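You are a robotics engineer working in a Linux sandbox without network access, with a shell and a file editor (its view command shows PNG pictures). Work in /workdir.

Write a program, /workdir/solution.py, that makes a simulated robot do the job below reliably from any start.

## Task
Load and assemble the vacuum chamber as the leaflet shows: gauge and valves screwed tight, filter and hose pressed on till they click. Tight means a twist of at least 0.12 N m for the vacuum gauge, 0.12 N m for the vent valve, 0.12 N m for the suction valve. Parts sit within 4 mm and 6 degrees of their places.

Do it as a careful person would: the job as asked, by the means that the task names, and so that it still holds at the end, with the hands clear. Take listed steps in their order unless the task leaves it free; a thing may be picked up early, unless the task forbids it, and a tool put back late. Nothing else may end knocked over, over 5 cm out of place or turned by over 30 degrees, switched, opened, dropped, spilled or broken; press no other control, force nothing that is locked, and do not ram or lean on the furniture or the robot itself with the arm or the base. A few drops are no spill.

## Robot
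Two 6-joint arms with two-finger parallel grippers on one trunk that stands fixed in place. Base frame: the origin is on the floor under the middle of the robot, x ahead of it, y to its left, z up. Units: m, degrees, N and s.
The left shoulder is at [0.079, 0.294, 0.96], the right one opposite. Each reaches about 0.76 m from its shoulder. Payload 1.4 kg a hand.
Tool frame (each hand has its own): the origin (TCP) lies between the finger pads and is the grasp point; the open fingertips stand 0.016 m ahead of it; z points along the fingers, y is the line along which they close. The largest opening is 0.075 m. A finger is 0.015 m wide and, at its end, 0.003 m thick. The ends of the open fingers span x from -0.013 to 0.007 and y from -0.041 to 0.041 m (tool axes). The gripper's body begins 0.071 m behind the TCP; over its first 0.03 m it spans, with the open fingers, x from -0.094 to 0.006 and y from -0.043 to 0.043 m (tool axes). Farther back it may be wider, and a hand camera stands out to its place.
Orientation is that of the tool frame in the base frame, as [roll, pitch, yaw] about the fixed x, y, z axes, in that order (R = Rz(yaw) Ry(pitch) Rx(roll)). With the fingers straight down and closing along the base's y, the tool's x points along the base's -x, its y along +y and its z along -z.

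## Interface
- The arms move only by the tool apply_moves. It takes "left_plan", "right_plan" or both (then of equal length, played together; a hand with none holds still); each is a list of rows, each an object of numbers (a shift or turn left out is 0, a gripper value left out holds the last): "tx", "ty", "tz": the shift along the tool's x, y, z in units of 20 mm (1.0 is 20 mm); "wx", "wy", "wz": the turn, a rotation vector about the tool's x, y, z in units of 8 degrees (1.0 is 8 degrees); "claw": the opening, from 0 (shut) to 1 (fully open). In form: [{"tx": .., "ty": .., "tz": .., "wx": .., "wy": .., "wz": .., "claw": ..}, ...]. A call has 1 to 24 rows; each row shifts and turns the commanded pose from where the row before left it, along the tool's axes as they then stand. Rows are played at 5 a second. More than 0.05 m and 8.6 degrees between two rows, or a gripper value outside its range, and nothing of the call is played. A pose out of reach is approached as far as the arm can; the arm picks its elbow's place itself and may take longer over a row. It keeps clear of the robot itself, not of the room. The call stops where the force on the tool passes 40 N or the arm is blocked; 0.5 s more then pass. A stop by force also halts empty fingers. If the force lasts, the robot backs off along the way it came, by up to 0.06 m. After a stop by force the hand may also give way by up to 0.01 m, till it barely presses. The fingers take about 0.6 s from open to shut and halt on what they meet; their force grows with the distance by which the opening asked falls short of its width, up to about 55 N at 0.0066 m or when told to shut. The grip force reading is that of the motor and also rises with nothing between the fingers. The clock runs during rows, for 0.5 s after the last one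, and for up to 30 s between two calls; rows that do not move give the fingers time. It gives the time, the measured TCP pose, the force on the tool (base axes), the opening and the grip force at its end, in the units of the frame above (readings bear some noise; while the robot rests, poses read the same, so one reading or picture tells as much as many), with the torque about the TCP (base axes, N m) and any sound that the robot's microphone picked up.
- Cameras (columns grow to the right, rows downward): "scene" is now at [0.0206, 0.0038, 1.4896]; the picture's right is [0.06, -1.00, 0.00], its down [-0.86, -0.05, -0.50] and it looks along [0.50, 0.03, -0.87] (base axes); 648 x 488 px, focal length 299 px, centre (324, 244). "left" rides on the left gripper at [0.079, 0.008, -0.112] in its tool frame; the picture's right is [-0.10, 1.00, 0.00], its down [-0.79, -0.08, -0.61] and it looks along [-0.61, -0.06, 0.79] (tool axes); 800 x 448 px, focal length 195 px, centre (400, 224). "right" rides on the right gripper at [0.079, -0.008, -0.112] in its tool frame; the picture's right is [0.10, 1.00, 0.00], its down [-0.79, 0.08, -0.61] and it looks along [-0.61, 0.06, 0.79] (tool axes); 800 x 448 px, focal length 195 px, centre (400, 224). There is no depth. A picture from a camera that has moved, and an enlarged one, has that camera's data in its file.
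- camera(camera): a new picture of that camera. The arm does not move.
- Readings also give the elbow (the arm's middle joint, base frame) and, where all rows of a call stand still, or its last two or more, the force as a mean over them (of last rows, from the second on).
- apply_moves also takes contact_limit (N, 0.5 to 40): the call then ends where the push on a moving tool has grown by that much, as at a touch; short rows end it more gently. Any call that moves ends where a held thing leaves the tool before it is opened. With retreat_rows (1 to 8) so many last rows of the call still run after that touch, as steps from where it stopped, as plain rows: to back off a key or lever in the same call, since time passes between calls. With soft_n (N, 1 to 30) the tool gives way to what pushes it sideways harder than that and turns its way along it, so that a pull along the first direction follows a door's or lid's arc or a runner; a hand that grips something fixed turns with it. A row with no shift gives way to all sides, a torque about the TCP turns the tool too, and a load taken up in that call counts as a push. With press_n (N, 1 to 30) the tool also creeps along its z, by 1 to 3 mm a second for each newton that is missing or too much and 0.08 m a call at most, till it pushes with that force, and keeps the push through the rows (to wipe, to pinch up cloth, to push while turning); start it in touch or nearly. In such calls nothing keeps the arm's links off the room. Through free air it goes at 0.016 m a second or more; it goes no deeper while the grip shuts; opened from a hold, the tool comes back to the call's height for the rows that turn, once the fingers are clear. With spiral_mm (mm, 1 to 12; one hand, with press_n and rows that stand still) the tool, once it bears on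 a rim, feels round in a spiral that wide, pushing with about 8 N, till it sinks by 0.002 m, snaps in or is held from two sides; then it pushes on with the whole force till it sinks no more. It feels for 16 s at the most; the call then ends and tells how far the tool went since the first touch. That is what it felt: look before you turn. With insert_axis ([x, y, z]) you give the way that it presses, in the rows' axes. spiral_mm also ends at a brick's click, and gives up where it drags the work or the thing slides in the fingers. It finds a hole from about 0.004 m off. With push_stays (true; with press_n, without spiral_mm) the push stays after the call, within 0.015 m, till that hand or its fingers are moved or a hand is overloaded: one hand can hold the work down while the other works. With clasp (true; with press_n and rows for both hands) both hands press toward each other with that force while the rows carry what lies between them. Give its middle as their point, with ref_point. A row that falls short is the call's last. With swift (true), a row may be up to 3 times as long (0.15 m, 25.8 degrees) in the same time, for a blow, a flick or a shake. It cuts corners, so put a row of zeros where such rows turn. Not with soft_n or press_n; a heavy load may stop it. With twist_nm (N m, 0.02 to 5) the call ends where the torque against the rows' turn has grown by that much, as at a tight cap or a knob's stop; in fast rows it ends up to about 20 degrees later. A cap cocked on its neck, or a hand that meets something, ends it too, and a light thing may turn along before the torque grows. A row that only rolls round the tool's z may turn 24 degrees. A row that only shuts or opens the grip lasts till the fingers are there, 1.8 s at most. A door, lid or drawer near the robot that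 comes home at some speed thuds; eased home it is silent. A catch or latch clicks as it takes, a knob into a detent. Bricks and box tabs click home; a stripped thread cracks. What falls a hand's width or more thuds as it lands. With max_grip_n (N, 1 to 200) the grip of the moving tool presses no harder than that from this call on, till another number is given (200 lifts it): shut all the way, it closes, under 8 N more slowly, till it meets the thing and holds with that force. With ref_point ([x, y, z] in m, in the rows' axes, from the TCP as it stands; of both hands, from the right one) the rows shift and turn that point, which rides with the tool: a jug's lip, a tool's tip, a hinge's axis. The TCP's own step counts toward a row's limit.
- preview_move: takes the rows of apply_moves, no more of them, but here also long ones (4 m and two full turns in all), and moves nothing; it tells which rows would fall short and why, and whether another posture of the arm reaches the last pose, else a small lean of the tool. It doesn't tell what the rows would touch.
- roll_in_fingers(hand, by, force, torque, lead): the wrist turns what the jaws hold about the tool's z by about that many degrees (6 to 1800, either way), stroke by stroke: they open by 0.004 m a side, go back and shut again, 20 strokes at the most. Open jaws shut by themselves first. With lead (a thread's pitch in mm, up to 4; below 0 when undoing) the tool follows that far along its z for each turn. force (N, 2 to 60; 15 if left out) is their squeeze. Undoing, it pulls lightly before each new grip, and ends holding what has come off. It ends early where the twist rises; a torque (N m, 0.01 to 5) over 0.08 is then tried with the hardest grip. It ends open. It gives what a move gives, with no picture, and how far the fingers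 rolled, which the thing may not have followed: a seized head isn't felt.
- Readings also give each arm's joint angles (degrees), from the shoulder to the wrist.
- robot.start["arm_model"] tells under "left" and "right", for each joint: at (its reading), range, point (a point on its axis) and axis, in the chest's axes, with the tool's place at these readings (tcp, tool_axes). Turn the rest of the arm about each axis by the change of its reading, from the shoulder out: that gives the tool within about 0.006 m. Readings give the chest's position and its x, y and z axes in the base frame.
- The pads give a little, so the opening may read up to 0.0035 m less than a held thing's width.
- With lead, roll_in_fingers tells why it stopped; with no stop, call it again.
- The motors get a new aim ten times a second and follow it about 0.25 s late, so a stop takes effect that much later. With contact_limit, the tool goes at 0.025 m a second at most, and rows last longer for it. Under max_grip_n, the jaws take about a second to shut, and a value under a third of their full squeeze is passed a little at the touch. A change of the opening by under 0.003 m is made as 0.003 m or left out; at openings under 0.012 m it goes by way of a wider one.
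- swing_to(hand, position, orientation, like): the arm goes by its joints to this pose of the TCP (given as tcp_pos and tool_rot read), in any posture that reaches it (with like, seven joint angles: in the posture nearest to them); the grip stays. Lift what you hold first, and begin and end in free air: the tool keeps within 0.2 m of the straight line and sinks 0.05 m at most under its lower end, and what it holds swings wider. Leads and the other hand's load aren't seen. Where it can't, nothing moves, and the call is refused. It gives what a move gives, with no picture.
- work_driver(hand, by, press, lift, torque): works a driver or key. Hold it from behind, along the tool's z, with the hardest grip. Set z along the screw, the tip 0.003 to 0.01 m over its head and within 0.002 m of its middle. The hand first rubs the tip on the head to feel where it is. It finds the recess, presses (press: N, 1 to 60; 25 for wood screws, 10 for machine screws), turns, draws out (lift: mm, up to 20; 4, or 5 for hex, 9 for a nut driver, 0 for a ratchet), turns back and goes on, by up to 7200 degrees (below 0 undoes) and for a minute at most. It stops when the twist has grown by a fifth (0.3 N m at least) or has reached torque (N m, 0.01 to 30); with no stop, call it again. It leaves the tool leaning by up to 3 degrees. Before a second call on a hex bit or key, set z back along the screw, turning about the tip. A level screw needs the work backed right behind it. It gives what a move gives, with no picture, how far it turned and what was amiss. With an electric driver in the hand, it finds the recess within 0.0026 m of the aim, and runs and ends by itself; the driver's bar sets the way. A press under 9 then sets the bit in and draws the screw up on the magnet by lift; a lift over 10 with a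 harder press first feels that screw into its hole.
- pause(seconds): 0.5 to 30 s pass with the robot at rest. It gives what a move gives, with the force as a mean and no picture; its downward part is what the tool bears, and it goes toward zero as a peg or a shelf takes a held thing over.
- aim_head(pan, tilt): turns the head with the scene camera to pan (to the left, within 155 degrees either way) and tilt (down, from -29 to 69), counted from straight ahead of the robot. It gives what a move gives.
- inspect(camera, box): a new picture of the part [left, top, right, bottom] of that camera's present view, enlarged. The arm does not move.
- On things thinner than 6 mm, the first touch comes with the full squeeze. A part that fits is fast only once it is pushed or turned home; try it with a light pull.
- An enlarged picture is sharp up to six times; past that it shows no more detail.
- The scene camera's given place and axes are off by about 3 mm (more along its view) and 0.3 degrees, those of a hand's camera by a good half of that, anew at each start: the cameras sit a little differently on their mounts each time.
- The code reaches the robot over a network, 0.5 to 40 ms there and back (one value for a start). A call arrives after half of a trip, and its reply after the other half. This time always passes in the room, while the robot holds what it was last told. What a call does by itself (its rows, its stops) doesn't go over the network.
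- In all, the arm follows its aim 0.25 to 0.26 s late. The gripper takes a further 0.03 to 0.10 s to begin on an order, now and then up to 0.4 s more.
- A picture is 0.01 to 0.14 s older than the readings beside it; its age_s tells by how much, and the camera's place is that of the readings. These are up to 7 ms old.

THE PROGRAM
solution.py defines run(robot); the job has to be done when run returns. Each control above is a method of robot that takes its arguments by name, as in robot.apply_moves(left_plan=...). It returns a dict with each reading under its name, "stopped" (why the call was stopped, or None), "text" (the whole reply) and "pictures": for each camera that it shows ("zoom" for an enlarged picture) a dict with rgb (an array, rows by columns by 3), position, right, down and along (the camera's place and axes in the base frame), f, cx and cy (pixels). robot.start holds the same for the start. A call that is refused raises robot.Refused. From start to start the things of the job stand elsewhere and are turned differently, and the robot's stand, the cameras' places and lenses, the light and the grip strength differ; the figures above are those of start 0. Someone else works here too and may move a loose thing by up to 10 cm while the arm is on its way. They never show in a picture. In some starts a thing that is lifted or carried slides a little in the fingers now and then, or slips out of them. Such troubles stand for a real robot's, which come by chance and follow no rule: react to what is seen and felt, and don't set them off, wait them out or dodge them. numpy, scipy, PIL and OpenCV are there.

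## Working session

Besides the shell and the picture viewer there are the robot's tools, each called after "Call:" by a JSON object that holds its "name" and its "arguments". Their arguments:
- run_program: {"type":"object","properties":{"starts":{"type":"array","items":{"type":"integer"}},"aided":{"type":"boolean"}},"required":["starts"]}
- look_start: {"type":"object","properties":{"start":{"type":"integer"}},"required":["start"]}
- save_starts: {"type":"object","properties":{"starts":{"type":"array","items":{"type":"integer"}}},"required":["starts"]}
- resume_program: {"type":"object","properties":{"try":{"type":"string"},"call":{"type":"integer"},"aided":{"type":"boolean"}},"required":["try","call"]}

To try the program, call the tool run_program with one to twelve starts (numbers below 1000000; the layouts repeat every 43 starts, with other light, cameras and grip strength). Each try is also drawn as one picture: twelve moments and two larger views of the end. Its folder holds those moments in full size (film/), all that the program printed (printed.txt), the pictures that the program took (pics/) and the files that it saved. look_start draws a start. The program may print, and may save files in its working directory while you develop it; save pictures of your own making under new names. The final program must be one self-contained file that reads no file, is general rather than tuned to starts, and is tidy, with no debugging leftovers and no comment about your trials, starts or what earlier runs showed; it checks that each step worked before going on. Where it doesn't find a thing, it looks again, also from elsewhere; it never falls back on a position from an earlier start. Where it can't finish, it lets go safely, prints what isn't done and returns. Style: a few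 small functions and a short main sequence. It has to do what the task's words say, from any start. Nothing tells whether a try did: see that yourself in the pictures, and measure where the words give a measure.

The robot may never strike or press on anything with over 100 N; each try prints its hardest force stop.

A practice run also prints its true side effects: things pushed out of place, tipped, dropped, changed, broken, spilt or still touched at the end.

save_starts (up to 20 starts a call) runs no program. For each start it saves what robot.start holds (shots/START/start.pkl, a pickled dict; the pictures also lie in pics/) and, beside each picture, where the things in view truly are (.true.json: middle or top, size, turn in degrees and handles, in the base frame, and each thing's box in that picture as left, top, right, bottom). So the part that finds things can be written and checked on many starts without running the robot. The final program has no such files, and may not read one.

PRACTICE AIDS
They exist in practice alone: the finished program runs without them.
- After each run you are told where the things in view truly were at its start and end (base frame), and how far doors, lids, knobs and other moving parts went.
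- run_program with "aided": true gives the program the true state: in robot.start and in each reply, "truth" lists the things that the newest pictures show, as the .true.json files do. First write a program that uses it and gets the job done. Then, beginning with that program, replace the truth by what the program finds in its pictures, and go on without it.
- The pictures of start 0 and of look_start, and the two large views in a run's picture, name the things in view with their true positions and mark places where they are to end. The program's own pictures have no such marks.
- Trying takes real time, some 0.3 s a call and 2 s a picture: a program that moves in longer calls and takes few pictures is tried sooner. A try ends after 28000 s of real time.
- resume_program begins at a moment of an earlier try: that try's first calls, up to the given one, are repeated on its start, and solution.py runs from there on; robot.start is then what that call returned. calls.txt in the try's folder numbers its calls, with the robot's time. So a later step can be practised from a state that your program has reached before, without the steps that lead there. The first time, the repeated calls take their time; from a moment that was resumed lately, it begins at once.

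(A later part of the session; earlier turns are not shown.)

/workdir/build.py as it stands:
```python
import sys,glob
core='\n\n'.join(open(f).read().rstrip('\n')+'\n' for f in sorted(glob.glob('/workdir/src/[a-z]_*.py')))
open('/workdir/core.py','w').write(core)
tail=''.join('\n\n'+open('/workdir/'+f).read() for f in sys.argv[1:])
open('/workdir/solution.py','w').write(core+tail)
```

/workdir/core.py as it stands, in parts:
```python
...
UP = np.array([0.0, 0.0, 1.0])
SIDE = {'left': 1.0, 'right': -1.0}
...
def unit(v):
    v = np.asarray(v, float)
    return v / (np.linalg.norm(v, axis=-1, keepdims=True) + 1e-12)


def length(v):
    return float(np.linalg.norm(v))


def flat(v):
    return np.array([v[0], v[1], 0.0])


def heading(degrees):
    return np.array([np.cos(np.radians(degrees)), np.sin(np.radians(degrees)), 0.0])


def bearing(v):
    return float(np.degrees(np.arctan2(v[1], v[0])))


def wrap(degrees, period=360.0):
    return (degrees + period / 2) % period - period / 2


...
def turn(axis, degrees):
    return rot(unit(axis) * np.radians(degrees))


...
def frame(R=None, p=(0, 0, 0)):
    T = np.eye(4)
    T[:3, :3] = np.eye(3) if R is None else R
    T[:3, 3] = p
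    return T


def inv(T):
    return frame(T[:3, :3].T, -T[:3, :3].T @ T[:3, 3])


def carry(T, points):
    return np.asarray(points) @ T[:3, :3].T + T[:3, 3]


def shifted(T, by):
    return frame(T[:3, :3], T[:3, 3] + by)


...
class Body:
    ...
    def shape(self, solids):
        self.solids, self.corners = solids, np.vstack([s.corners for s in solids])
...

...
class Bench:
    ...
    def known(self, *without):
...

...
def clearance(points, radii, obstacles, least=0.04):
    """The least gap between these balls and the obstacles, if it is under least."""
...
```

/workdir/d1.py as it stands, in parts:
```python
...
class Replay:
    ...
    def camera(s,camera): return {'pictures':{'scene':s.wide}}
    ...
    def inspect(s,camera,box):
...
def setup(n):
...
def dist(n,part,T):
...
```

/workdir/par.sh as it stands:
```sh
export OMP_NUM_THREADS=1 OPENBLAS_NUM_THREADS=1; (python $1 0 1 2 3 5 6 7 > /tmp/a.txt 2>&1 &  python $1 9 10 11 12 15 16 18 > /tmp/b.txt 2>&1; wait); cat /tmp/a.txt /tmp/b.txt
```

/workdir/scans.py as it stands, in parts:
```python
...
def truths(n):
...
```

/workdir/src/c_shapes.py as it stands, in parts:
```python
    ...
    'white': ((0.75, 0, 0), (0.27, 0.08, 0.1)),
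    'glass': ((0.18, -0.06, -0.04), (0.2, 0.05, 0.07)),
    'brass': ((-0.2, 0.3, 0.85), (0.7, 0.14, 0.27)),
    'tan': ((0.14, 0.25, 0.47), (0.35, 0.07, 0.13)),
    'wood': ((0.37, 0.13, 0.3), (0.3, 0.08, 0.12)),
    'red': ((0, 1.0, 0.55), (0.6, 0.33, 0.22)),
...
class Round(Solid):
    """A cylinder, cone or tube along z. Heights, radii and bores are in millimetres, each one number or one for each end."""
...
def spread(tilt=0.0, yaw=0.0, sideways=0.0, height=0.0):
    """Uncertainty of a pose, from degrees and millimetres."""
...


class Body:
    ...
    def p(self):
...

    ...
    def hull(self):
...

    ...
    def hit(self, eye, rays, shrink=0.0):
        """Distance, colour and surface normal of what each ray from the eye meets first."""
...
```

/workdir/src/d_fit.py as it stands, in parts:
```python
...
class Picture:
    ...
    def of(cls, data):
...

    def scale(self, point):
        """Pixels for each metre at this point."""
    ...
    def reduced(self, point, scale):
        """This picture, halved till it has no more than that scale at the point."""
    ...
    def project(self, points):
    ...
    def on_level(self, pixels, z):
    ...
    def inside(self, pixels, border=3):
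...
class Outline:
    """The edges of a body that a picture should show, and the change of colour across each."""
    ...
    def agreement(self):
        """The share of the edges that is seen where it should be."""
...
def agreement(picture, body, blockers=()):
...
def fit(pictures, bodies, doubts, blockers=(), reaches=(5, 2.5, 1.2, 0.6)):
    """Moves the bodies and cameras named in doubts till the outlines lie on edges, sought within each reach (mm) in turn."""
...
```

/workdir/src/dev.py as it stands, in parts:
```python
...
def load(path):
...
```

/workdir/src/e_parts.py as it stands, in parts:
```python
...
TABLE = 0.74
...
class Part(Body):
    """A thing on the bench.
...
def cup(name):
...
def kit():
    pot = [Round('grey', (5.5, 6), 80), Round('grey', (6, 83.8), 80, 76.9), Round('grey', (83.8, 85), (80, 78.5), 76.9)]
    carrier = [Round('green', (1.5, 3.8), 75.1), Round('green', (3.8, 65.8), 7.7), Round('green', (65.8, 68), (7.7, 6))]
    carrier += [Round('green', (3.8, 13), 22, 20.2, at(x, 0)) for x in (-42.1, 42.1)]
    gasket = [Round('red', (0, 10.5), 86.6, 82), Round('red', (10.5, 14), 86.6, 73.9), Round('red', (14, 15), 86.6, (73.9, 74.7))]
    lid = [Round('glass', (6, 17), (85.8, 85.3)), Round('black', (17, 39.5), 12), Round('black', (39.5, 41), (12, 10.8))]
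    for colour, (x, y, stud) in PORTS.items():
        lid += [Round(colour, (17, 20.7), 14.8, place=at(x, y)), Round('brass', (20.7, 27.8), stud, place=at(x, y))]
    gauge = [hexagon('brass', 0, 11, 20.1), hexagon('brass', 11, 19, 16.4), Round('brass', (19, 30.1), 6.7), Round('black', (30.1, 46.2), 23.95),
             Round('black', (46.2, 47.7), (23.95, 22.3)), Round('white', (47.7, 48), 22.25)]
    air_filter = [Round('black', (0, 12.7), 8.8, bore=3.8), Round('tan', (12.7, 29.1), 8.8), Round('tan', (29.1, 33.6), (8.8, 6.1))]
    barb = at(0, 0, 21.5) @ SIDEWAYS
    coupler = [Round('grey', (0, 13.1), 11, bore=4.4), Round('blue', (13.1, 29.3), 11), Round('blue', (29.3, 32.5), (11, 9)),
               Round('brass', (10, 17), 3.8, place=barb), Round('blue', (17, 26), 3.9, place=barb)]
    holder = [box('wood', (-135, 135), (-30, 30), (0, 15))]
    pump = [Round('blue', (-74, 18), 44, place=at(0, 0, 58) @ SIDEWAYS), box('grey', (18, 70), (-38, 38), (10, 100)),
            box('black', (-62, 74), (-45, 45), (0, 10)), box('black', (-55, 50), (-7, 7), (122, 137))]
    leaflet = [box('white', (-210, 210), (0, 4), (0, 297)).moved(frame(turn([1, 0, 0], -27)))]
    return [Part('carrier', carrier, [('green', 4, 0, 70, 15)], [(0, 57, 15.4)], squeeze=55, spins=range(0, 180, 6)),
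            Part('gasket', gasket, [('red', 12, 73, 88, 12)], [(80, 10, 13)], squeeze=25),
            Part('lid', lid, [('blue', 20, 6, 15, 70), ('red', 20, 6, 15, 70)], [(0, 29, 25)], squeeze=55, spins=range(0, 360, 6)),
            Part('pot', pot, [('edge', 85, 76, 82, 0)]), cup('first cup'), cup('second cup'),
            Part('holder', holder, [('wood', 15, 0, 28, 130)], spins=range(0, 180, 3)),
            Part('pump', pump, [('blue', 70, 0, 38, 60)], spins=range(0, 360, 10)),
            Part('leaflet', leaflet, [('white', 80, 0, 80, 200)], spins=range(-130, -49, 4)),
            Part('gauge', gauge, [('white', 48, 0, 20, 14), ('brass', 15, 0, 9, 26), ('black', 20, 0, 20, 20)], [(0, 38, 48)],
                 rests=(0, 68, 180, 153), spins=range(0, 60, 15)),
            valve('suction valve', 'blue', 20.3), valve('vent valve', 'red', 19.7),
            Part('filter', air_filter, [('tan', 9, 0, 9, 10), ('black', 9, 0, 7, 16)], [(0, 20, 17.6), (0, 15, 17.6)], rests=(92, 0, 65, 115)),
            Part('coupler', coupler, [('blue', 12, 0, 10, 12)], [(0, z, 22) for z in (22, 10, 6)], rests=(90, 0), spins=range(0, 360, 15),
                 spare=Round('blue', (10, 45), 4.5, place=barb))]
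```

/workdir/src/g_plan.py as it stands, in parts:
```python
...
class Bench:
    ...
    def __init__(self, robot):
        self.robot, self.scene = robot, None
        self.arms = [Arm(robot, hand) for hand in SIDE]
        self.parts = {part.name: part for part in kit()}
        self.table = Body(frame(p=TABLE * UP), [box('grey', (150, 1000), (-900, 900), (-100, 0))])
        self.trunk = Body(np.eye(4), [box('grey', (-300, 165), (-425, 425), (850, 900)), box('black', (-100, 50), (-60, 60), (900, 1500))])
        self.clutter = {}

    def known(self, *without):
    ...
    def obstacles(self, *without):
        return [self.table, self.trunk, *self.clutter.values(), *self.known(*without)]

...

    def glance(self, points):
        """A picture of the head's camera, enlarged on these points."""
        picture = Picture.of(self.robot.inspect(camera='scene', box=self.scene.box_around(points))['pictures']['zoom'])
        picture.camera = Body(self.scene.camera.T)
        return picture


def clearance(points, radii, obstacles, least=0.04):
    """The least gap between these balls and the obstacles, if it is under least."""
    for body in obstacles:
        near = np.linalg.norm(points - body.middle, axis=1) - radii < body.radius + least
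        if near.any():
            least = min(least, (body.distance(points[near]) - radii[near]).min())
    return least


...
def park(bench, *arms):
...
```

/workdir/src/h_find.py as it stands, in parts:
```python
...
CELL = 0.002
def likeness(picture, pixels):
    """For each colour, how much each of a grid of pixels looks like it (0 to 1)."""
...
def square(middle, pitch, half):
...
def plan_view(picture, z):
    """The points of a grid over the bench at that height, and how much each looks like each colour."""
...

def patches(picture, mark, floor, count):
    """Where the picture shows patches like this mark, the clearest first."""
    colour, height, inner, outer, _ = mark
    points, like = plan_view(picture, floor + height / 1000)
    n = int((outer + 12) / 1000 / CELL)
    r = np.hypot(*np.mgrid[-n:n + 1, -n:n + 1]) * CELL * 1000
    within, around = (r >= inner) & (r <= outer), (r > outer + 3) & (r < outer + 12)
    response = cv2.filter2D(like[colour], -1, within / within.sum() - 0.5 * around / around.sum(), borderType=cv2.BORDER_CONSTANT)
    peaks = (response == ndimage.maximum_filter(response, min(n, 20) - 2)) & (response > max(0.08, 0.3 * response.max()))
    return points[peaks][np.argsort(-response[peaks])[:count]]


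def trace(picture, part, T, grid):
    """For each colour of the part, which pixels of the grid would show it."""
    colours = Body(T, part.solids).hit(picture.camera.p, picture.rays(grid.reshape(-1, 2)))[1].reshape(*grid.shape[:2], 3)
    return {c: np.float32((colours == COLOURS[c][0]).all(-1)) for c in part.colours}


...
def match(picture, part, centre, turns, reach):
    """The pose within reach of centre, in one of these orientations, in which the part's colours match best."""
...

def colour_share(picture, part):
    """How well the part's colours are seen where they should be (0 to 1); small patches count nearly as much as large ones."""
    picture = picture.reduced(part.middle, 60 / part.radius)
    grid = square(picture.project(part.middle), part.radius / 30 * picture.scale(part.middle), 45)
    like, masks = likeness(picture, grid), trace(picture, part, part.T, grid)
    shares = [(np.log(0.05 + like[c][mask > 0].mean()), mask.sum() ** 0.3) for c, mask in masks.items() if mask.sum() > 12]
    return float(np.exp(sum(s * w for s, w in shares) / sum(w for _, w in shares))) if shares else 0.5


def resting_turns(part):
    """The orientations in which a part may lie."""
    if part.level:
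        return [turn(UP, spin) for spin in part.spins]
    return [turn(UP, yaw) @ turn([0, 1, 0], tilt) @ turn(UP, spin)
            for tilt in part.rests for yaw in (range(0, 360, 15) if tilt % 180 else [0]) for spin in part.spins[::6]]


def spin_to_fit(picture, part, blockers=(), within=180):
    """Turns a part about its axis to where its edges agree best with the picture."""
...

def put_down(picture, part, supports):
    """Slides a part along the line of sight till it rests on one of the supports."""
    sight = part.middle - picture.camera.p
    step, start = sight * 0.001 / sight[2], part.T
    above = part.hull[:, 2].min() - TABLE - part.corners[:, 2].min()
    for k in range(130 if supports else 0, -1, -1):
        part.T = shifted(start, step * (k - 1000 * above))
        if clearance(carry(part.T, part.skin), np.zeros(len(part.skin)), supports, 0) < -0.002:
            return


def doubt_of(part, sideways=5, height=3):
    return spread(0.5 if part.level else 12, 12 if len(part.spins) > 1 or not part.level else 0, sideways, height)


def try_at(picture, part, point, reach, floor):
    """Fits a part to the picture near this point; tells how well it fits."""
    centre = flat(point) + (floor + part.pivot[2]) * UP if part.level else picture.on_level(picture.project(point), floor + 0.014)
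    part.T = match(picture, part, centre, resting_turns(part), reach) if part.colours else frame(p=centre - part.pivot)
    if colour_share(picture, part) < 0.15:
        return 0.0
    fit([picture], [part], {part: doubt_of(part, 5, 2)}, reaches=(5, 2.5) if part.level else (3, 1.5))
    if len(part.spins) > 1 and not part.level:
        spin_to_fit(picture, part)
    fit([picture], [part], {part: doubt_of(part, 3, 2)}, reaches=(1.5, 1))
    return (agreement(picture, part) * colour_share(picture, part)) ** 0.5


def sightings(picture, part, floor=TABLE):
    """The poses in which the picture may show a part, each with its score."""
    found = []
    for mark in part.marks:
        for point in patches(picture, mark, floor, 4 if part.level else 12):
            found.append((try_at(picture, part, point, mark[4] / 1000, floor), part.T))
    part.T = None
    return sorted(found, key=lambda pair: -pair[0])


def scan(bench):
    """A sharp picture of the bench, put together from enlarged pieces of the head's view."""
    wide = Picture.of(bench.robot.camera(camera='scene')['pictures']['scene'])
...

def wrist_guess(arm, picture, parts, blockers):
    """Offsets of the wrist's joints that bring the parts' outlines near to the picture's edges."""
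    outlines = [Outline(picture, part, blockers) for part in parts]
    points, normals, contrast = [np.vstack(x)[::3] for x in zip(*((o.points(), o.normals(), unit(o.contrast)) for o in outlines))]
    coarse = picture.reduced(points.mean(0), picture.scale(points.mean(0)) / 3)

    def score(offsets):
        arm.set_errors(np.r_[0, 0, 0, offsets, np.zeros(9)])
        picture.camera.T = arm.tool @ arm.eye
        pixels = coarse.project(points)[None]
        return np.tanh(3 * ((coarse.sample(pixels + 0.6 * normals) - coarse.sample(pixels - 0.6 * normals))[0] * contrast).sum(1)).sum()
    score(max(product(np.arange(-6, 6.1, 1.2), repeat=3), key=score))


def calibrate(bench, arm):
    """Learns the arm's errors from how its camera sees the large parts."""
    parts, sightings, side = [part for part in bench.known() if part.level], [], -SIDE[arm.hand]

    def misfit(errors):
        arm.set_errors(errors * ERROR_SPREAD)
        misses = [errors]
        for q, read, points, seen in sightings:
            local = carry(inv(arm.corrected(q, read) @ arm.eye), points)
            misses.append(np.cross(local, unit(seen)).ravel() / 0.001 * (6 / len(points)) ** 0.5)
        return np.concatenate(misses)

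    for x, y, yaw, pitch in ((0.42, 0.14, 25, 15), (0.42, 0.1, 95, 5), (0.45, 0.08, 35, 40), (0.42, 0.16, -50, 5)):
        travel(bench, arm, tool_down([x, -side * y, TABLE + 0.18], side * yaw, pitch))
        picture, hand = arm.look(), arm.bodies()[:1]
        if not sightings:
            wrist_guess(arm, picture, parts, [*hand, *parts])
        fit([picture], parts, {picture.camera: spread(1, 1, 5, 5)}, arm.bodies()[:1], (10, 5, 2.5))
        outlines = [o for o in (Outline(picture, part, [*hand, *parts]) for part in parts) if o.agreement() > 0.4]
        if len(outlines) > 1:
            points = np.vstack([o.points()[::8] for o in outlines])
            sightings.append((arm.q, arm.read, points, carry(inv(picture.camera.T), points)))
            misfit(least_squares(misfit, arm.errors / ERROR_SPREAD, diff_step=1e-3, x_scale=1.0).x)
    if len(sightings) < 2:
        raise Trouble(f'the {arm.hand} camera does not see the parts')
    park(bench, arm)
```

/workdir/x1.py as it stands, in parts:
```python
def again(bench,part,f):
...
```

View /workdir/start0/pics/000_scene.png

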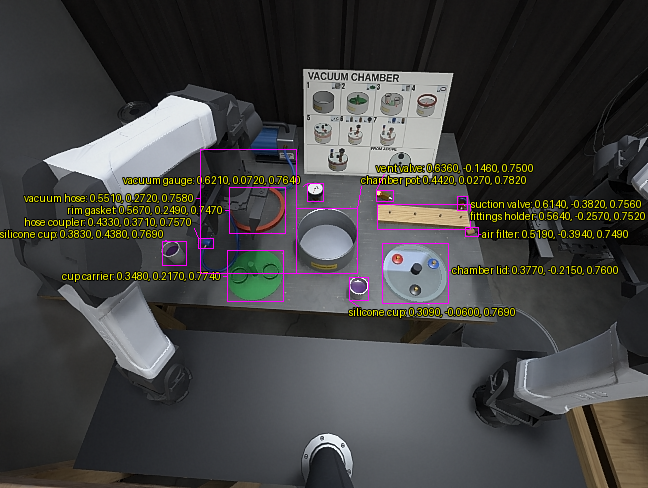

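```bash
cd /workdir && cat > d3.py <<'E'
from d1 import *
ims=[]
for n in map(int,sys.argv[1:]):
    b=setup(n); pic=scan(b); c=pic.project([(0.75,0.62,TABLE),(0.2,-0.55,TABLE),(0.2,0.62,TABLE)])
    x0,x1,y0,y1=int(max(0,c[2,0])),int(c[1,0]),int(c[0,1]),int(c[1,1])
    im=pic.rgb[y0:y1,x0:x1,::-1]; im=cv2.resize(im,(1500,int(1500*im.shape[0]/im.shape[1])),interpolation=cv2.INTER_AREA); ims.append(im.clip(0,255).astype(np.uint8)); print(n,pic.cast)
cv2.imwrite('v/t.png',np.vstack(ims))
E
python d3.py 6 12
```

```text
6 [ 0.     -0.0256 -0.0358]
12 [0.     0.0348 0.0415]
```

View /workdir/v/t.png

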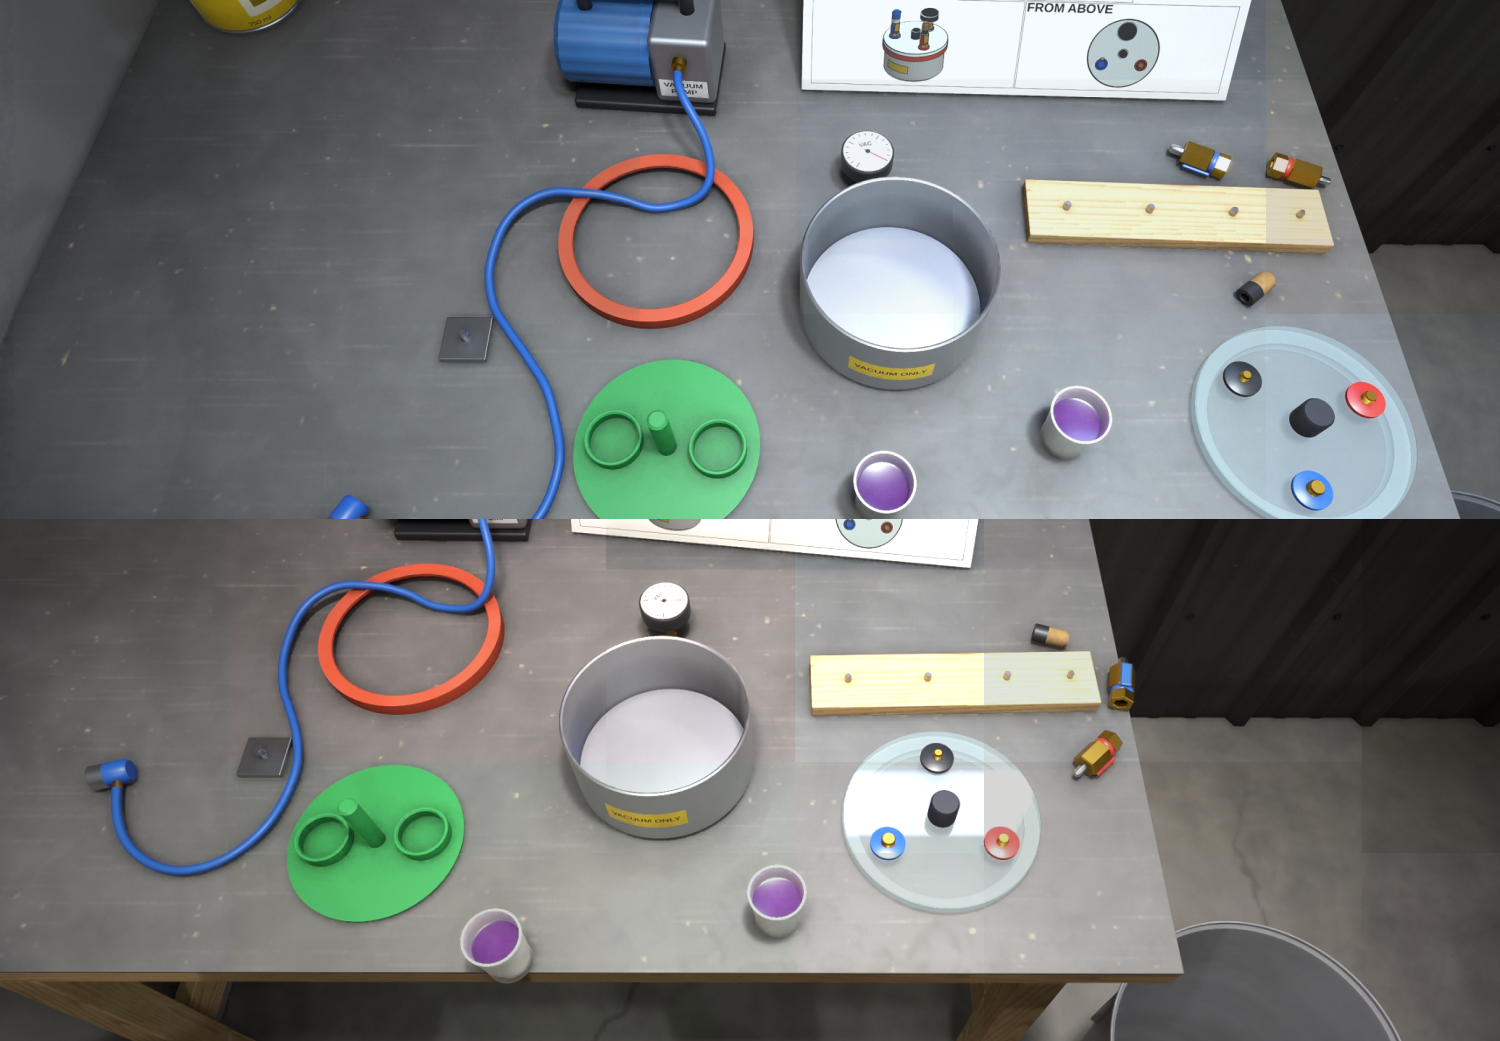

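```bash
cd /workdir && cat x3.py; cat runs/022_start4/out.txt | cut -c1-200 | head -50; python - <<'E'
import sys; sys.path.insert(0,'src'); import dev
L=dev.load('runs/020_start4'); print(L[-1]['reply']['text'][:1500]); print(L[-1]['reply'].keys())
E
```

```text
def run(robot):
    bench=resumed(robot,'014_start4'); P=bench.parts
    try:
        for name,arm in (('suction valve',1),('filter',1),('gauge',1),('coupler',0)):
            arm=bench.arms[arm]; part=P[name]; n=0
            home=bearing(part.p-shoulder(arm.hand))
            for yaw,pitch in ((-100,0),(-70,30),(-30,45),(0,60),(0,20),(30,45),(70,30),(100,0)):
                T=tool_down(part.middle+0.045*UP,home+yaw,pitch)
                if joint_room(arm.posture(T))<3 or crowding(arm,T,0.075,bench.obstacles())>0.5: continue
                try: travel(bench,arm,T,0.075)
                except Trouble: continue
                arm.look(part.middle + (part.hull - part.middle)*1.3); n+=1
            say(name,n)
            if name in('gauge','coupler'): park(bench,arm)
        save_state(bench)
    except Exception: say(traceback.format_exc()); print(traceback.format_exc()[-600:])
[7] grip [([0.35, 0.023, 0.87], 161.0)] [([0.38, 0.068, 0.842], -94.0)] [-62.0, -90.0] F [ 1.  -0.5 -1.7] M [0.09, -0.03, 0.06] w 0.0244 tcp [ 45.  -30.4  52.1] yaw 160.3 time_s: 471.3
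[9] 160 [([0.35, 0.023, 0.87], 161.0)] [([0.38, 0.068, 0.842], -94.0)] [-62.0, -90.0] F [0.8 3.3 8.8] M [-0.19, 0.39, 0.01] w 0.0244 tcp [ 45.5 -30.   50.7] yaw 160.3 time_s: 472.4
[11] 150 [([0.35, 0.023, 0.87], 152.0)] [([0.381, 0.068, 0.843], -94.0)] [-62.0, -90.0] F [ 0.3 -0.1  6.3] M [-0.36, 0.42, 0.08] w 0.0244 tcp [ 46.4 -30.1  50.8] yaw 151.5 time_s: 473.8
[13] 140 [([0.35, 0.023, 0.87], 142.0)] [([0.382, 0.067, 0.843], -95.0)] [-63.0, -90.0] F [-1.2 -1.8  4.4] M [-0.21, 0.44, 0.13] w 0.0244 tcp [ 46.3 -30.   50.7] yaw 142.0 time_s: 475.1
[15] 130 [([0.35, 0.022, 0.87], 133.0)] [([0.382, 0.067, 0.843], -96.0)] [-63.0, -90.0] F [-0.5 -0.4  5.4] M [-0.18, 0.44, 0.21] w 0.0244 tcp [ 46.7 -29.7  50.7] yaw 132.4 time_s: 476.4
[17] 120 [([0.349, 0.026, 0.87], 126.0)] [([0.384, 0.068, 0.842], -100.0)] [-63.0, -90.0] F [-2.6 -2.   4.1] M [-0.06, 0.01, 0.6] w 0.0244 tcp [ 44.  -30.   50.6] yaw 124.5 time_s: 477.8
[19] 110 [([0.345, 0.031, 0.87], 120.0)] [([0.384, 0.069, 0.842], -106.0)] [-65.0, -90.0] F [-3.  -1.   4.6] M [-0.29, 0.02, 0.74] w 0.0244 tcp [ 39.8 -34.2  50.7] yaw 116.5 time_s: 479.1
[21] 100 [([0.34, 0.036, 0.87], 112.0)] [([0.384, 0.068, 0.842], -114.0)] [-65.0, -90.0] F [-3.9 -1.5  4.5] M [-0.05, -0.07, 0.8] w 0.0248 tcp [ 35.3 -38.4  50.6] yaw 106.7 time_s: 480.4
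[23] 90 [([0.34, 0.036, 0.87], 112.0)] [([0.384, 0.068, 0.842], -114.0)] [-65.0, -90.0] F [-3.4 -1.1  5.3] M [0.0, -0.02, 0.65] w 0.0259 tcp [ 37.3 -38.2  50.2] yaw 95.5 time_s: 481.8
[25] 80 [([0.34, 0.036, 0.87], 112.0)] [([0.384, 0.068, 0.842], -114.0)] [-65.0, -90.0] F [-4.5 -2.4  3.9] M [0.07, -0.1, 0.3] w 0.0259 tcp [ 39.5 -39.5  50.1] yaw 83.3 time_s: 483.1
[27] 70 [([0.34, 0.036, 0.87], 112.0)] [([0.384, 0.068, 0.842], -114.0)] [-65.0, -90.0] F [-5.  -2.7  4. ] M [0.02, -0.01, -0.01] w 0.0244 tcp [ 41.7 -41.6  50.3] yaw 71.6 time_s: 484.4
[29] 60 [([0.34, 0.036, 0.87], 121.0)] [([0.383, 0.068, 0.842], -114.0)] [-65.0, -90.0] F [-5.4 -3.8  4. ] M [0.16, -0.42, 0.15] w 0.0204 tcp [ 41.6 -43.9  50.1] yaw 61.3 time_s: 485.8
[31] 50 [([0.34, 0.036, 0.87], 113.0)] [([0.383, 0.068, 0.842], -114.0)] [-65.0, -90.0] F [-4.5 -0.7  4.5] M [0.06, -0.38, 0.25] w 0.0204 tcp [ 41.1 -44.7  49.7] yaw 53.1 time_s: 487.1
[33] 40 [([0.339, 0.038, 0.87], 110.0)] [([0.384, 0.069, 0.842], -116.0)] [-66.0, -90.0] F [-2.5  5.2  8.3] M [-0.33, -0.5, 0.97] w 0.0207 tcp [ 38.8 -45.9  49.9] yaw 47.3 time_s: 488.4
taken
dict_keys(['stopped', 'text', 'taken', 'truth', 'pictures'])
```

```bash
cd /workdir && cat x2.py; python - <<'E'
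import sys,glob; sys.path.insert(0,'src'); import dev
L=dev.load('runs/020_start4'); e=[e for e in L if e['call']=='apply_moves'][-1]; print(e['reply']['text'][:900]); print(e['reply'].keys())
S=set()
for r in glob.glob('runs/0*/log.pkl'):
    for e in dev.load(r[:-8]):
        for l in e['reply'].get('text','').split('\n'):
            if not l.startswith(('left_','right_','chest','head','time_s')): S.add(''.join(c for c in l if not c.isdigit())[:170])
print('\n'.join(sorted(S)))
E
```

```text
def run(robot):
    bench=Bench(start(robot)); park(bench)
    for arm in bench.arms:
        goal=tool_down([0.38,0.11*SIDE[arm.hand],0.92],-90*SIDE[arm.hand]); travel(bench,arm,goal); q=solve_arm(arm.hand,arm.aim)
        for k in [*range(1,9),*range(7,-9,-1),*range(-7,5)]:
            arm.play([chain(arm.hand,q+0.2*k*np.sign(FRICTION))[0]])
        for rep in range(3):
          for amp in (2.2,4):
            for hold in (1,2):
                wig=np.r_[np.repeat(np.linspace(amp,0.3,10)*(-1)**np.arange(10),hold),0]*(-1)**rep
                arm.play([chain(arm.hand,q+k*FRICTION)[0] for k in wig])
        park(bench,arm)
time_s: 473.2
left_tcp_pos: [0.1818, 0.5641, 0.991]
left_tool_rot: [179.8, 14.3, -114.6]
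left_wrist_force: [-0.4, -0.2, 0.8]
left_moment: [-0.03, -0.01, 0.02]
left_width: 0.0226
left_grip_force: 0.0
left_joint angles: [-65.1, 0.4, 0.0, 100.9, 64.3, 90.3, 0.3]
left_elbow: [0.0689, 0.3199, 1.2241]
right_tcp_pos: [0.3448, 0.0274, 0.8767]
right_tool_rot: [-178.5, 1.2, -57.6]
right_wrist_force: [0.9, 2.6, 0.8]
right_moment: [0.03, -0.01, -0.15]
right_width: 0.0248
right_grip_force: 19.9
right_joint angles: [54.2, 40.7, 0.0, 72.7, 64.8, 89.5, -68.2]
right_elbow: [0.172, -0.144, 1.1599]
right joints allow a turn about the tool's z of: [190.0, -40.0]
chest position: [-0.0002, -0.0, 0.9599]
chest axes: [[1.0, 0.0, 0.0], [0.0, 1.0, 0.0], [0.0, 0.0, 1.0]]
head pan, tilt: [0.1, 60.1]
stopped in row 4 (right hand): the torque grew by the amount asked; the commanded pose is now the measured one
dict_keys(['stopped', 'text', 'time_s', 'left_tcp_pos', 'left_tool_rot', 'left_wrist_force', 'left_moment', 'left_width', 'left_grip_force', 'left_joint angles', 'left_elbow', 'right_tcp_pos', 'right_tool_rot', 'right_wrist_force', 'right_moment', 'right_width', 'right_grip_force', 'right_joint angles', 'right_elbow', "right joints allow a turn about the tool's z of", 'chest position', 'chest axes', 'head pan, tilt', 'stopped in row 4 (right hand)', 'truth', 'pictures'])
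. times; it has an f, cx and cy of its own
fingers rolled: .
left hand out of reach, approached as far as the arm can: row  (row : joint  at its end ( is at the shoulder); short by . m and . degrees)
left hand out of reach, approached as far as the arm can: row  (row : the arm would meet the robot's body; short by . m and . degrees)
left joints allow a turn about the tool's z of: [., -.]
left joints allow a turn about the tool's z of: [., .]
right hand out of reach, approached as far as the arm can: row  (row : joint  at its end ( is at the shoulder); short by . m and . degrees)
right joints allow a turn about the tool's z of: [., -.]
right joints allow a turn about the tool's z of: [., .]
stopped in row  (left hand): the held thing left the tool; the commanded pose is now the measured one
stopped in row  (right hand): the held thing left the tool; the commanded pose is now the measured one
stopped in row  (right hand): the torque grew by the amount asked; the commanded pose is now the measured one
stopped: the arm has no room for the strokes
strokes: 
taken
```

```bash
cd /workdir && ls runs/020_start4 | grep -v jpg | head -20; python - <<'E'
import re
s=open('src/h_find.py').read()
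a=s.index('def patches('); b=s.index('def trace(')
s=s[:a]+'''def unblocked(picture, points, blockers):
    """Which of these points are seen with none of the blockers on the line of sight."""
    rays = unit(points - picture.camera.p).reshape(-1, 3)
    return np.all([np.ones(len(rays), bool), *(body.hit(picture.camera.p, rays)[0] > 8 for body in blockers)], 0).reshape(points.shape[:-1])


def patches(picture, mark, floor, blockers):
    """Where the picture shows patches like this mark, the clearest first."""
    colour, height, inner, outer, _ = mark
    points, like = plan_view(picture, round(floor + height / 1000, 3))
    n = int((outer + 12) / 1000 / CELL)
    r = np.hypot(*np.mgrid[-n:n + 1, -n:n + 1]) * CELL * 1000
    within, around = (r >= inner) & (r <= outer), (r > outer + 3) & (r < outer + 12)
    response = cv2.filter2D(like[colour], -1, within / within.sum() - 0.5 * around / around.sum(), borderType=cv2.BORDER_CONSTANT)
    peaks = (response == ndimage.maximum_filter(response, min(n, 20) - 2)) & (response > 0.06)
    points = points[peaks][np.argsort(-response[peaks])]
    return points[unblocked(picture, points, blockers)]


'''+s[b:]
a=s.index('def colour_share('); b=s.index('def resting_turns(')
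s=s[:a]+'''def colour_share(picture, part, blockers):
    """How well the part's colours are seen where they should be (0 to 1); small patches count nearly as much as large ones."""
    picture = picture.reduced(part.middle, 60 / part.radius)
    grid = square(picture.project(part.middle), part.radius / 30 * picture.scale(part.middle), 36)
    like, rays = likeness(picture, grid), picture.rays(grid.reshape(-1, 2))
    shown = np.all([picture.inside(grid).ravel(), *(body.hit(picture.camera.p, rays)[0] > length(part.middle - picture.camera.p) for body in blockers)], 0)
    masks = {c: (mask > 0) & shown.reshape(mask.shape) for c, mask in trace(picture, part, part.T, grid).items()}
    shares = [(np.log(0.05 + like[c][mask].mean()), mask.sum() ** 0.3) for c, mask in masks.items() if mask.sum() > 12]
    return float(np.exp(sum(s * w for s, w in shares) / sum(w for _, w in shares))) if shares else 0.5 * (not masks)


'''+s[b:]
a=s.index('def put_down('); b=s.index('def wrist_guess(')
s=s[:a]+'''def put_down(picture, part, supports):
    """Slides a part along the line of sight, from above, till it rests on one of the supports."""
    sight, start = part.middle - picture.camera.p, part.T
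    for height in np.arange(0.2, -0.0005, -0.001):
        part.T = shifted(start, sight / sight[2] * (TABLE + height - carry(start, part.corners)[:, 2].min()))
        if height < part.p[2] + 0.03 - start[2, 3] + part.hull[:, 2].min() - TABLE and clearance(carry(part.T, part.skin), 0, supports, 0) < -0.001:
            return


def doubt_of(part, sideways=5, height=3):
    return spread(0.5 if part.level else 12, 12 if len(part.spins) > 1 or not part.level else 0, sideways, height)


def try_at(picture, part, point, reach, floor, blockers):
    """Fits a part to the picture near this point; tells how well it fits."""
    centre = flat(point) + (floor + part.pivot[2]) * UP if part.level else picture.on_level(picture.project(point), floor + 0.014)
    part.T = match(picture, part, centre, resting_turns(part), reach) if part.colours else frame(p=centre - part.pivot)
    if colour_share(picture, part, blockers) < 0.15:
        return 0.0
    fit([picture], [part], {part: doubt_of(part, 5, 2)}, blockers, (5, 2.5) if part.level else (3, 1.5))
    if len(part.spins) > 1 and not part.level:
        spin_to_fit(picture, part, blockers)
    fit([picture], [part], {part: doubt_of(part, 3, 2)}, blockers, (1.5, 1))
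    return (agreement(picture, part, blockers) * colour_share(picture, part, blockers)) ** 0.5


def overlap(picture, part, other):
    """Whether a sighting of a part is only the other part seen again."""
    if part.level:
        sight = unit(part.middle - picture.camera.p)
        return length(np.cross(sight, other.middle - picture.camera.p)) < 0.5 * max(part.radius, other.radius)
    return unblocked(picture, carry(part.T, part.skin), [other]).mean() < 0.35


def locate(picture, parts, others, floor=TABLE):
    """Seeks parts that lie at this height, apart from the others; the clearest sightings count first."""
    found = []
    for part in parts:
        for mark in part.marks:
            for point in patches(picture, mark, floor, others)[:4 if part.level else 10]:
                found.append((try_at(picture, part, point, mark[4] / 1000, floor, others), part, part.T))
        part.T = None
    for score, part, T in sorted(found, key=lambda sighting: -sighting[0]):
        if part.T is None and score > 0.25:
            part.T, part.score = T, score
            if any(overlap(picture, part, other) for other in others + parts if other is not part and other.T is not None):
                part.T = None


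def scan(robot, name, camera=None):
    """A sharp picture of the bench, put together from enlarged pieces of a camera's view."""
    wide = Picture.of(robot.camera(camera=name)['pictures'][name])
    wide.camera = camera or wide.camera
    size, rgb = wide.size // 4, cv2.resize(wide.rgb, None, fx=4, fy=4, interpolation=cv2.INTER_LINEAR)
    pixels = wide.project([(x, y, TABLE) for x in np.arange(0.18, 0.75, 0.04) for y in np.arange(-0.56, 0.66, 0.04)])
    for left, top in (np.unique(pixels[wide.inside(pixels)] // size, axis=0) * size).astype(int).tolist():
        right, bottom = (size + (left, top)).tolist()
        piece = robot.inspect(camera=name, box=[left, top, right, bottom])['pictures']['zoom']['rgb']
        window = rgb[4 * top:4 * bottom, 4 * left:4 * right]
        window[:] = cv2.resize(piece, window.shape[1::-1]) * np.median(window, (0, 1)) / np.maximum(np.median(piece, (0, 1)), 1)
    return Picture(rgb, 4 * wide.f, 4 * wide.centre + 1.5, wide.camera)


def search(bench, picture, floor=TABLE):
    """Seeks in a picture all the parts whose places are not known."""
    missing = [part for part in bench.parts.values() if part.T is None and part.base is None]
    for group in [[part] for part in missing if part.level] + [[part for part in missing if not part.level]]:
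        locate(picture, group, [part for part in bench.known() if part.name != 'holder'], floor)


'''+s[b:]
open('src/h_find.py','w').write(s)
s=open('src/e_parts.py').read()
s=s.replace("Round('glass', (6, 17)","Round('grey', (6, 17)")
a=s.index("            Part('lid', lid"); b=s.index("            Part('gauge'")
s=s[:a]+'''            Part('pump', pump, [('blue', 70, 0, 38, 60)], spins=range(0, 360, 10)),
            Part('leaflet', leaflet, [('white', 80, 0, 80, 200)], spins=range(-130, -49, 4)), cup('first cup'), cup('second cup'),
            Part('lid', lid, [('blue', 20, 6, 15, 70), ('red', 20, 6, 15, 70)], [(0, 29, 25)], squeeze=55, spins=range(0, 360, 6)),
            Part('pot', pot, [('edge', 85, 76, 82, 0)]), Part('holder', holder, [('wood', 15, 0, 28, 130)], spins=range(0, 180, 3)),
'''+s[b:]
open('src/e_parts.py','w').write(s)
s=open('src/c_shapes.py').read()
s=s.replace("    'glass': ((0.18, -0.06, -0.04), (0.2, 0.05, 0.07)),\n","").replace("'wood': ((0.37, 0.13, 0.3), (0.3, 0.08, 0.12))","'wood': ((0.45, 0.1, 0.27), (0.3, 0.1, 0.12))")
open('src/c_shapes.py','w').write(s)
s=open('d1.py').read()
a=s.index("    b=setup(n); pic=scan(b)")
s=s[:a]+'''    b=setup(n); pic=scan(b.robot,'scene'); t0=time.time(); search(b,pic)
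    print(n,'%.0fs'%(time.time()-t0),' '.join('%s %s'%(p.name[:4],'%.2f(%d)'%(p.score,dist(n,p,p.T)) if p.T is not None else '---') for p in b.parts.values()),flush=True)
'''
open('d1.py','w').write(s)
E
python build.py; bash par.sh d1.py
```

```text
calls.txt
film
film.png
log.pkl
out.txt
pics
printed.txt
solution.py
state.pkl
0 20s carr 0.74(7) gask 0.73(8) pump 0.44(-1) leaf 0.55(-1) firs 0.87(6) seco 0.62(7) lid 0.57(8) pot 0.47(8) hold 0.73(8) gaug 0.82(8) suct 0.59(7) vent 0.72(11) filt 0.71(8) coup 0.72(9)
1 21s carr 0.75(7) gask 0.78(5) pump 0.42(-1) leaf 0.44(-1) firs 0.73(6) seco 0.65(7) lid 0.58(7) pot 0.48(5) hold 0.69(10) gaug 0.81(10) suct 0.61(8) vent 0.65(9) filt 0.72(6) coup 0.69(11)
2 21s carr 0.75(5) gask 0.81(6) pump 0.47(-1) leaf --- firs 0.70(4) seco 0.68(5) lid 0.64(5) pot 0.52(6) hold 0.78(8) gaug 0.81(11) suct 0.70(7) vent 0.73(5) filt 0.74(4) coup 0.82(3)
3 21s carr 0.72(5) gask 0.76(3) pump 0.29(-1) leaf 0.58(19) firs 0.75(5) seco 0.73(5) lid 0.61(5) pot 0.46(4) hold 0.61(5) gaug 0.55(21) suct 0.49(15) vent 0.73(4) filt 0.72(2) coup 0.73(9)
5 21s carr 0.62(3) gask 0.67(4) pump 0.37(-1) leaf 0.50(35) firs 0.72(3) seco 0.57(4) lid 0.57(4) pot 0.48(6) hold 0.70(4) gaug 0.66(15) suct 0.61(5) vent 0.69(10) filt 0.57(10) coup 0.67(9)
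6 20s carr 0.68(4) gask 0.68(6) pump 0.33(13) leaf 0.54(27) firs 0.55(5) seco 0.52(6) lid 0.56(6) pot 0.43(5) hold 0.62(7) gaug 0.73(6) suct 0.62(7) vent 0.67(9) filt 0.85(8) coup 0.62(11)
7 21s carr 0.73(5) gask 0.76(6) pump 0.31(-1) leaf 0.64(-1) firs 0.72(5) seco 0.60(5) lid 0.57(5) pot 0.51(6) hold 0.72(-1) gaug 0.62(6) suct 0.75(6) vent 0.58(6) filt 0.72(6) coup 0.68(14)
9 19s carr 0.75(2) gask 0.69(2) pump 0.34(-1) leaf 0.53(-1) firs 0.69(3) seco 0.63(3) lid 0.51(3) pot 0.47(1) hold 0.66(5) gaug 0.77(10) suct 0.60(1) vent 0.69(1) filt 0.67(1) coup 0.68(5)
10 21s carr 0.55(5) gask 0.76(6) pump 0.41(9) leaf 0.35(33) firs 0.72(5) seco 0.67(5) lid 0.60(6) pot 0.44(4) hold 0.77(7) gaug 0.65(10) suct 0.40(7) vent 0.35(8) filt 0.75(3) coup 0.53(11)
11 21s carr 0.73(5) gask 0.73(8) pump 0.32(23) leaf 0.57(-1) firs 0.74(5) seco 0.59(4) lid 0.56(4) pot 0.51(6) hold 0.72(4) gaug 0.77(6) suct 0.69(5) vent 0.40(4) filt 0.80(4) coup 0.79(10)
12 20s carr 0.74(1) gask 0.75(3) pump 0.40(-1) leaf 0.48(-1) firs 0.56(1) seco 0.46(1) lid 0.46(1) pot 0.49(4) hold 0.37(1) gaug 0.66(7) suct 0.60(9) vent 0.61(4) filt 0.45(12) coup 0.66(11)
15 21s carr 0.66(5) gask 0.75(6) pump 0.45(-1) leaf 0.57(25) firs 0.82(5) seco 0.70(5) lid 0.56(7) pot 0.44(5) hold 0.68(11) gaug 0.67(16) suct 0.67(13) vent 0.72(7) filt 0.73(6) coup 0.54(12)
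16 20s carr 0.77(3) gask 0.78(2) pump 0.41(3) leaf 0.57(19) firs 0.78(4) seco 0.69(3) lid 0.60(3) pot 0.44(3) hold 0.70(4) gaug 0.79(8) suct 0.56(9) vent 0.66(13) filt 0.76(2) coup 0.50(17)
18 21s carr 0.86(3) gask 0.76(4) pump 0.40(6) leaf 0.42(-1) firs 0.76(3) seco 0.68(2) lid 0.58(3) pot 0.47(4) hold 0.78(1) gaug 0.74(2) suct 0.71(4) vent 0.76(7) filt 0.77(6) coup 0.79(3)
```

```bash
cd /workdir && python - <<'E'
s=open('src/h_find.py').read()
a=s.index('def put_down('); b=s.index('def doubt_of(')
s=s[:a]+'''def put_down(picture, part, floor, supports):
    """Slides a part along the line of sight to the lowest place over the floor where it is clear of the supports."""
    sight = part.middle - picture.camera.p
    part.T = shifted(part.T, sight / sight[2] * (floor - (part.p[2] if part.level else part.hull[:, 2].min())))
    while not part.level and clearance(carry(part.T, part.skin), 0, supports, 0) < -0.003:
        part.T = shifted(part.T, sight / sight[2] * 0.002)


'''+s[b:]
a=s.index('def search('); b=s.index('def wrist_guess(')
s=s[:a]+'''def search(bench, picture, floor=TABLE):
    """Seeks in a picture all the parts whose places are not known."""
    missing = [part for part in bench.parts.values() if part.T is None and part.base is None]
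    supports = [bench.parts['holder'], *(part for part in bench.chamber() if floor > TABLE)]
    for group in [[part] for part in missing if part.level] + [[part for part in missing if not part.level]]:
        locate(picture, group, [part for part in bench.known() if part not in supports], floor)
    for part in missing:
        if part.T is not None:
            put_down(picture, part, floor, [support for support in supports if support.T is not None])


def adjust_head(bench, picture):
    """Corrects the head camera's pose by the large parts, which all lie flat on the bench."""
    parts = [part for part in bench.known() if part.level and part.holds]
    doubts = {part: doubt_of(part, 5, 0) * [0, 0, 1, 1, 1, 0] for part in parts}
    for part in parts:
        part.T = frame(turn(UP, bearing(part.T[:3, 0])), part.p)
    before = picture.camera.T
    fit([picture], parts, {picture.camera: spread(0.3, 0.3, 3, 5), **doubts}, reaches=(2.5, 1.2))
    for part in bench.known(*parts):
        part.T = picture.camera.T @ inv(before) @ part.T
    bench.head = picture.camera


def follow_chamber(bench, picture):
    """Finds the chamber again, with all that is in and on it."""
    chamber = bench.chamber()
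    guide = bench.parts['gasket' if bench.parts['gasket'].base else 'pot']
    keyed = [part for part in chamber if part.level and len(part.spins) > 1][-1:]
    before = guide.T
    locate(picture, [guide], [], before[2, 3])
    shift = np.zeros(3) if guide.T is None else flat(guide.p - before[:3, 3])
    guide.T = before
    for part in chamber if length(shift) > 0.005 else ():
        part.T = shifted(part.T, shift)
    for part in keyed:
        before = part.T
        spin_to_fit(picture, part, chamber, 60)
        for other in chamber:
            other.T = other.T if other is part else part.T @ inv(before) @ other.T


def find_hose(bench, picture):
    """Notes where the hose runs, apart from its end at the coupler."""
    points, like = plan_view(picture, TABLE + 0.008)
    blue = like['blue'] > 0.3
    points = points[ndimage.binary_opening(blue, np.ones((2, 2))) & ~ndimage.binary_dilation(ndimage.binary_opening(blue, np.ones((9, 9))), iterations=5)]
    points = points[unblocked(picture, points, [part for part in bench.known() if 'blue' in part.colours or part.name == 'leaflet'])]
    coupler = bench.parts['coupler']
    bench.hose = Cloud(points if coupler.T is None else points[np.linalg.norm(points - coupler.middle, axis=1) > 0.04])


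def front_of(picture, pot):
    """The bearing of the pot's label, if that is toward the robot, else of the robot."""
    bearings = bearing(picture.camera.p - pot.p) + np.arange(-76, 77, 2)
    wall = np.array([[pot.p + 0.08 * heading(b) + z * UP for b in bearings] for z in np.arange(0.012, 0.08, 0.004)])
    yellow = bearings[(likeness(picture, picture.project(wall))['brass'] > 0.3).sum(0) > 1]
    return yellow.mean() if len(yellow) > 15 and abs(wrap(yellow.mean() - 180)) < 45 else 180


def survey(bench):
    """Finds everything anew with the head's camera."""
    park(bench)
    picture, pot = scan(bench.robot, 'scene', bench.head), bench.parts['pot']
    if len(bench.chamber()) > 1:
        follow_chamber(bench, picture)
    for part in bench.known(*bench.chamber()[:9 * (len(bench.chamber()) > 1)]):
        part.T = None
    search(bench, picture)
    if bench.head is None:
        adjust_head(bench, picture)
    if len(bench.chamber()) == 1:
        pot.T = frame(turn(UP, front_of(picture, pot) + 90), pot.p)
    find_hose(bench, picture)
    return picture


'''+s[b:]
s=s.replace("if part.level], [], -SIDE","if part.level and (part.holds or part.name == 'pot')], [], -SIDE")
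open('src/h_find.py','w').write(s)
s=open('src/g_plan.py').read()
s=s.replace("self.robot, self.scene = robot, None","self.robot, self.head, self.hose = robot, None, Cloud([])").replace("        self.clutter = {}\n","").replace("*self.clutter.values()","self.hose")
a=s.index("    def glance("); b=s.index("def clearance(")
s=s[:a]+'''    def chamber(self):
        """The pot and what has been put in and on it."""
        return [part for part in self.known() if part.base or part.name == 'pot']


'''+s[b:]
s=s.replace('''    for body in obstacles:
        near =''','''    radii = np.broadcast_to(radii, len(points))
    for body in obstacles:
        near =''')
open('src/g_plan.py','w').write(s)
s=open('src/c_shapes.py').read()
s+='''

class Cloud:
    """Points that stand for a thin, bent thing."""
    middle, radius = np.zeros(3), np.inf

    def __init__(self, points):
        self.points = np.reshape(points, (-1, 3))
        self.tree = KDTree(self.points)

    def distance(self, points):
        return self.tree.query(points, distance_upper_bound=0.1)[0]
'''
open('src/c_shapes.py','w').write(s)
E
cat > d4.py <<'E'
from d1 import *; import core
core.park=lambda *a:None
for n in map(int,sys.argv[1:]):
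    b=setup(n); t0=time.time(); pic=survey(b); T=[t for t in truths(n) if t['name']=='chamber pot']
    print(n,'%.0fs'%(time.time()-t0),' '.join('%s %s'%(p.name[:4],'%d'%(dist(n,p,p.T)) if p.T is not None else '---') for p in b.parts.values()),'yaw',round(wrap(bearing(b.parts['pot'].T[:3,0]))),T and T[0]['yaw'],flush=True)
    pickle.dump(({k:p.T for k,p in b.parts.items()},b.hose.points),open('v/survey%d.pkl'%n,'wb'))
    im=np.ascontiguousarray(pic.rgb[:,:,::-1].clip(0,255).astype(np.uint8))
    for p in b.known():
        for u,v in Outline(pic,p,b.known()).pixels(): cv2.circle(im,(int(u),int(v)),1,(0,255,255),-1)
    for u,v in pic.project(b.hose.points)[::3]: cv2.circle(im,(int(u),int(v)),1,(255,0,255),-1)
    c=pic.project([(0.95,0.62,TABLE),(0.2,-0.5,TABLE),(0.2,0.55,TABLE)]); x0,x1,y0,y1=int(max(0,c[2,0])),int(c[1,0]),int(c[0,1]),int(c[1,1]); im=im[y0:y1,x0:x1]
    cv2.imwrite('v/s%d.png'%n,cv2.resize(im,(1000,500),interpolation=cv2.INTER_AREA))
E
python build.py; bash par.sh d4.py; python -c "
import cv2,numpy as np
I=[cv2.imread('v/s%d.png'%n) for n in (2,3,7,10,15,18)]; cv2.imwrite('v/t.png',np.vstack([np.hstack(I[k:k+2]) for k in (0,2,4)]))"
```

```text
0 21s carr 7 gask 8 pump -1 leaf -1 firs 6 seco 7 lid 8 pot 9 hold 8 gaug 8 suct 7 vent 11 filt 9 coup 7 yaw -92 -92.0
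1 22s carr 6 gask 5 pump -1 leaf -1 firs 5 seco 6 lid 6 pot 3 hold 8 gaug 6 suct 6 vent 7 filt 6 coup 10 yaw -90 -91.0
2 21s carr 5 gask 6 pump -1 leaf --- firs 5 seco 5 lid 5 pot 6 hold 7 gaug 6 suct 7 vent 7 filt 7 coup 8 yaw -89 -89.0
3 21s carr 4 gask 4 pump -1 leaf 19 firs 4 seco 4 lid 4 pot 3 hold 5 gaug 14 suct 10 vent 4 filt 2 coup 9 yaw -91 -92.0
5 22s carr 4 gask 4 pump -1 leaf 37 firs 3 seco 4 lid 4 pot 6 hold 7 gaug 7 suct 7 vent 8 filt 8 coup 9 yaw -90 93.0
6 22s carr 5 gask 6 pump 14 leaf 26 firs 5 seco 6 lid 6 pot 5 hold 7 gaug 5 suct 6 vent 8 filt 7 coup 10 yaw -95 -95.0
7 21s carr 5 gask 5 pump -1 leaf -1 firs 5 seco 5 lid 5 pot 6 hold -1 gaug 6 suct 6 vent 6 filt 5 coup 13 yaw -91 -90.0
9 20s carr 1 gask 1 pump -1 leaf -1 firs 2 seco 3 lid 3 pot 1 hold 4 gaug 2 suct 1 vent 2 filt 2 coup 6 yaw -90 86.0
10 21s carr 4 gask 5 pump 9 leaf 33 firs 5 seco 5 lid 5 pot 3 hold 6 gaug 6 suct 8 vent 7 filt 6 coup 10 yaw -96 -92.0
11 21s carr 5 gask 6 pump 24 leaf -1 firs 5 seco 4 lid 5 pot 9 hold 7 gaug 7 suct 7 vent 6 filt 5 coup 18 yaw -86 -87.0
12 20s carr 1 gask 1 pump -1 leaf -1 firs 1 seco 1 lid 1 pot 3 hold 2 gaug 2 suct 10 vent 3 filt 11 coup 10 yaw -93 -95.0
15 21s carr 4 gask 5 pump -1 leaf 24 firs 5 seco 5 lid 6 pot 5 hold 10 gaug 7 suct 5 vent 7 filt 7 coup 11 yaw -91 -91.0
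16 21s carr 3 gask 3 pump 3 leaf 19 firs 3 seco 3 lid 3 pot 2 hold 3 gaug 3 suct 4 vent 5 filt 3 coup 14 yaw -93 -93.0
18 21s carr 2 gask 3 pump 5 leaf -1 firs 2 seco 2 lid 2 pot 3 hold 1 gaug 2 suct 3 vent 6 filt 2 coup 6 yaw -89 -89.0
```

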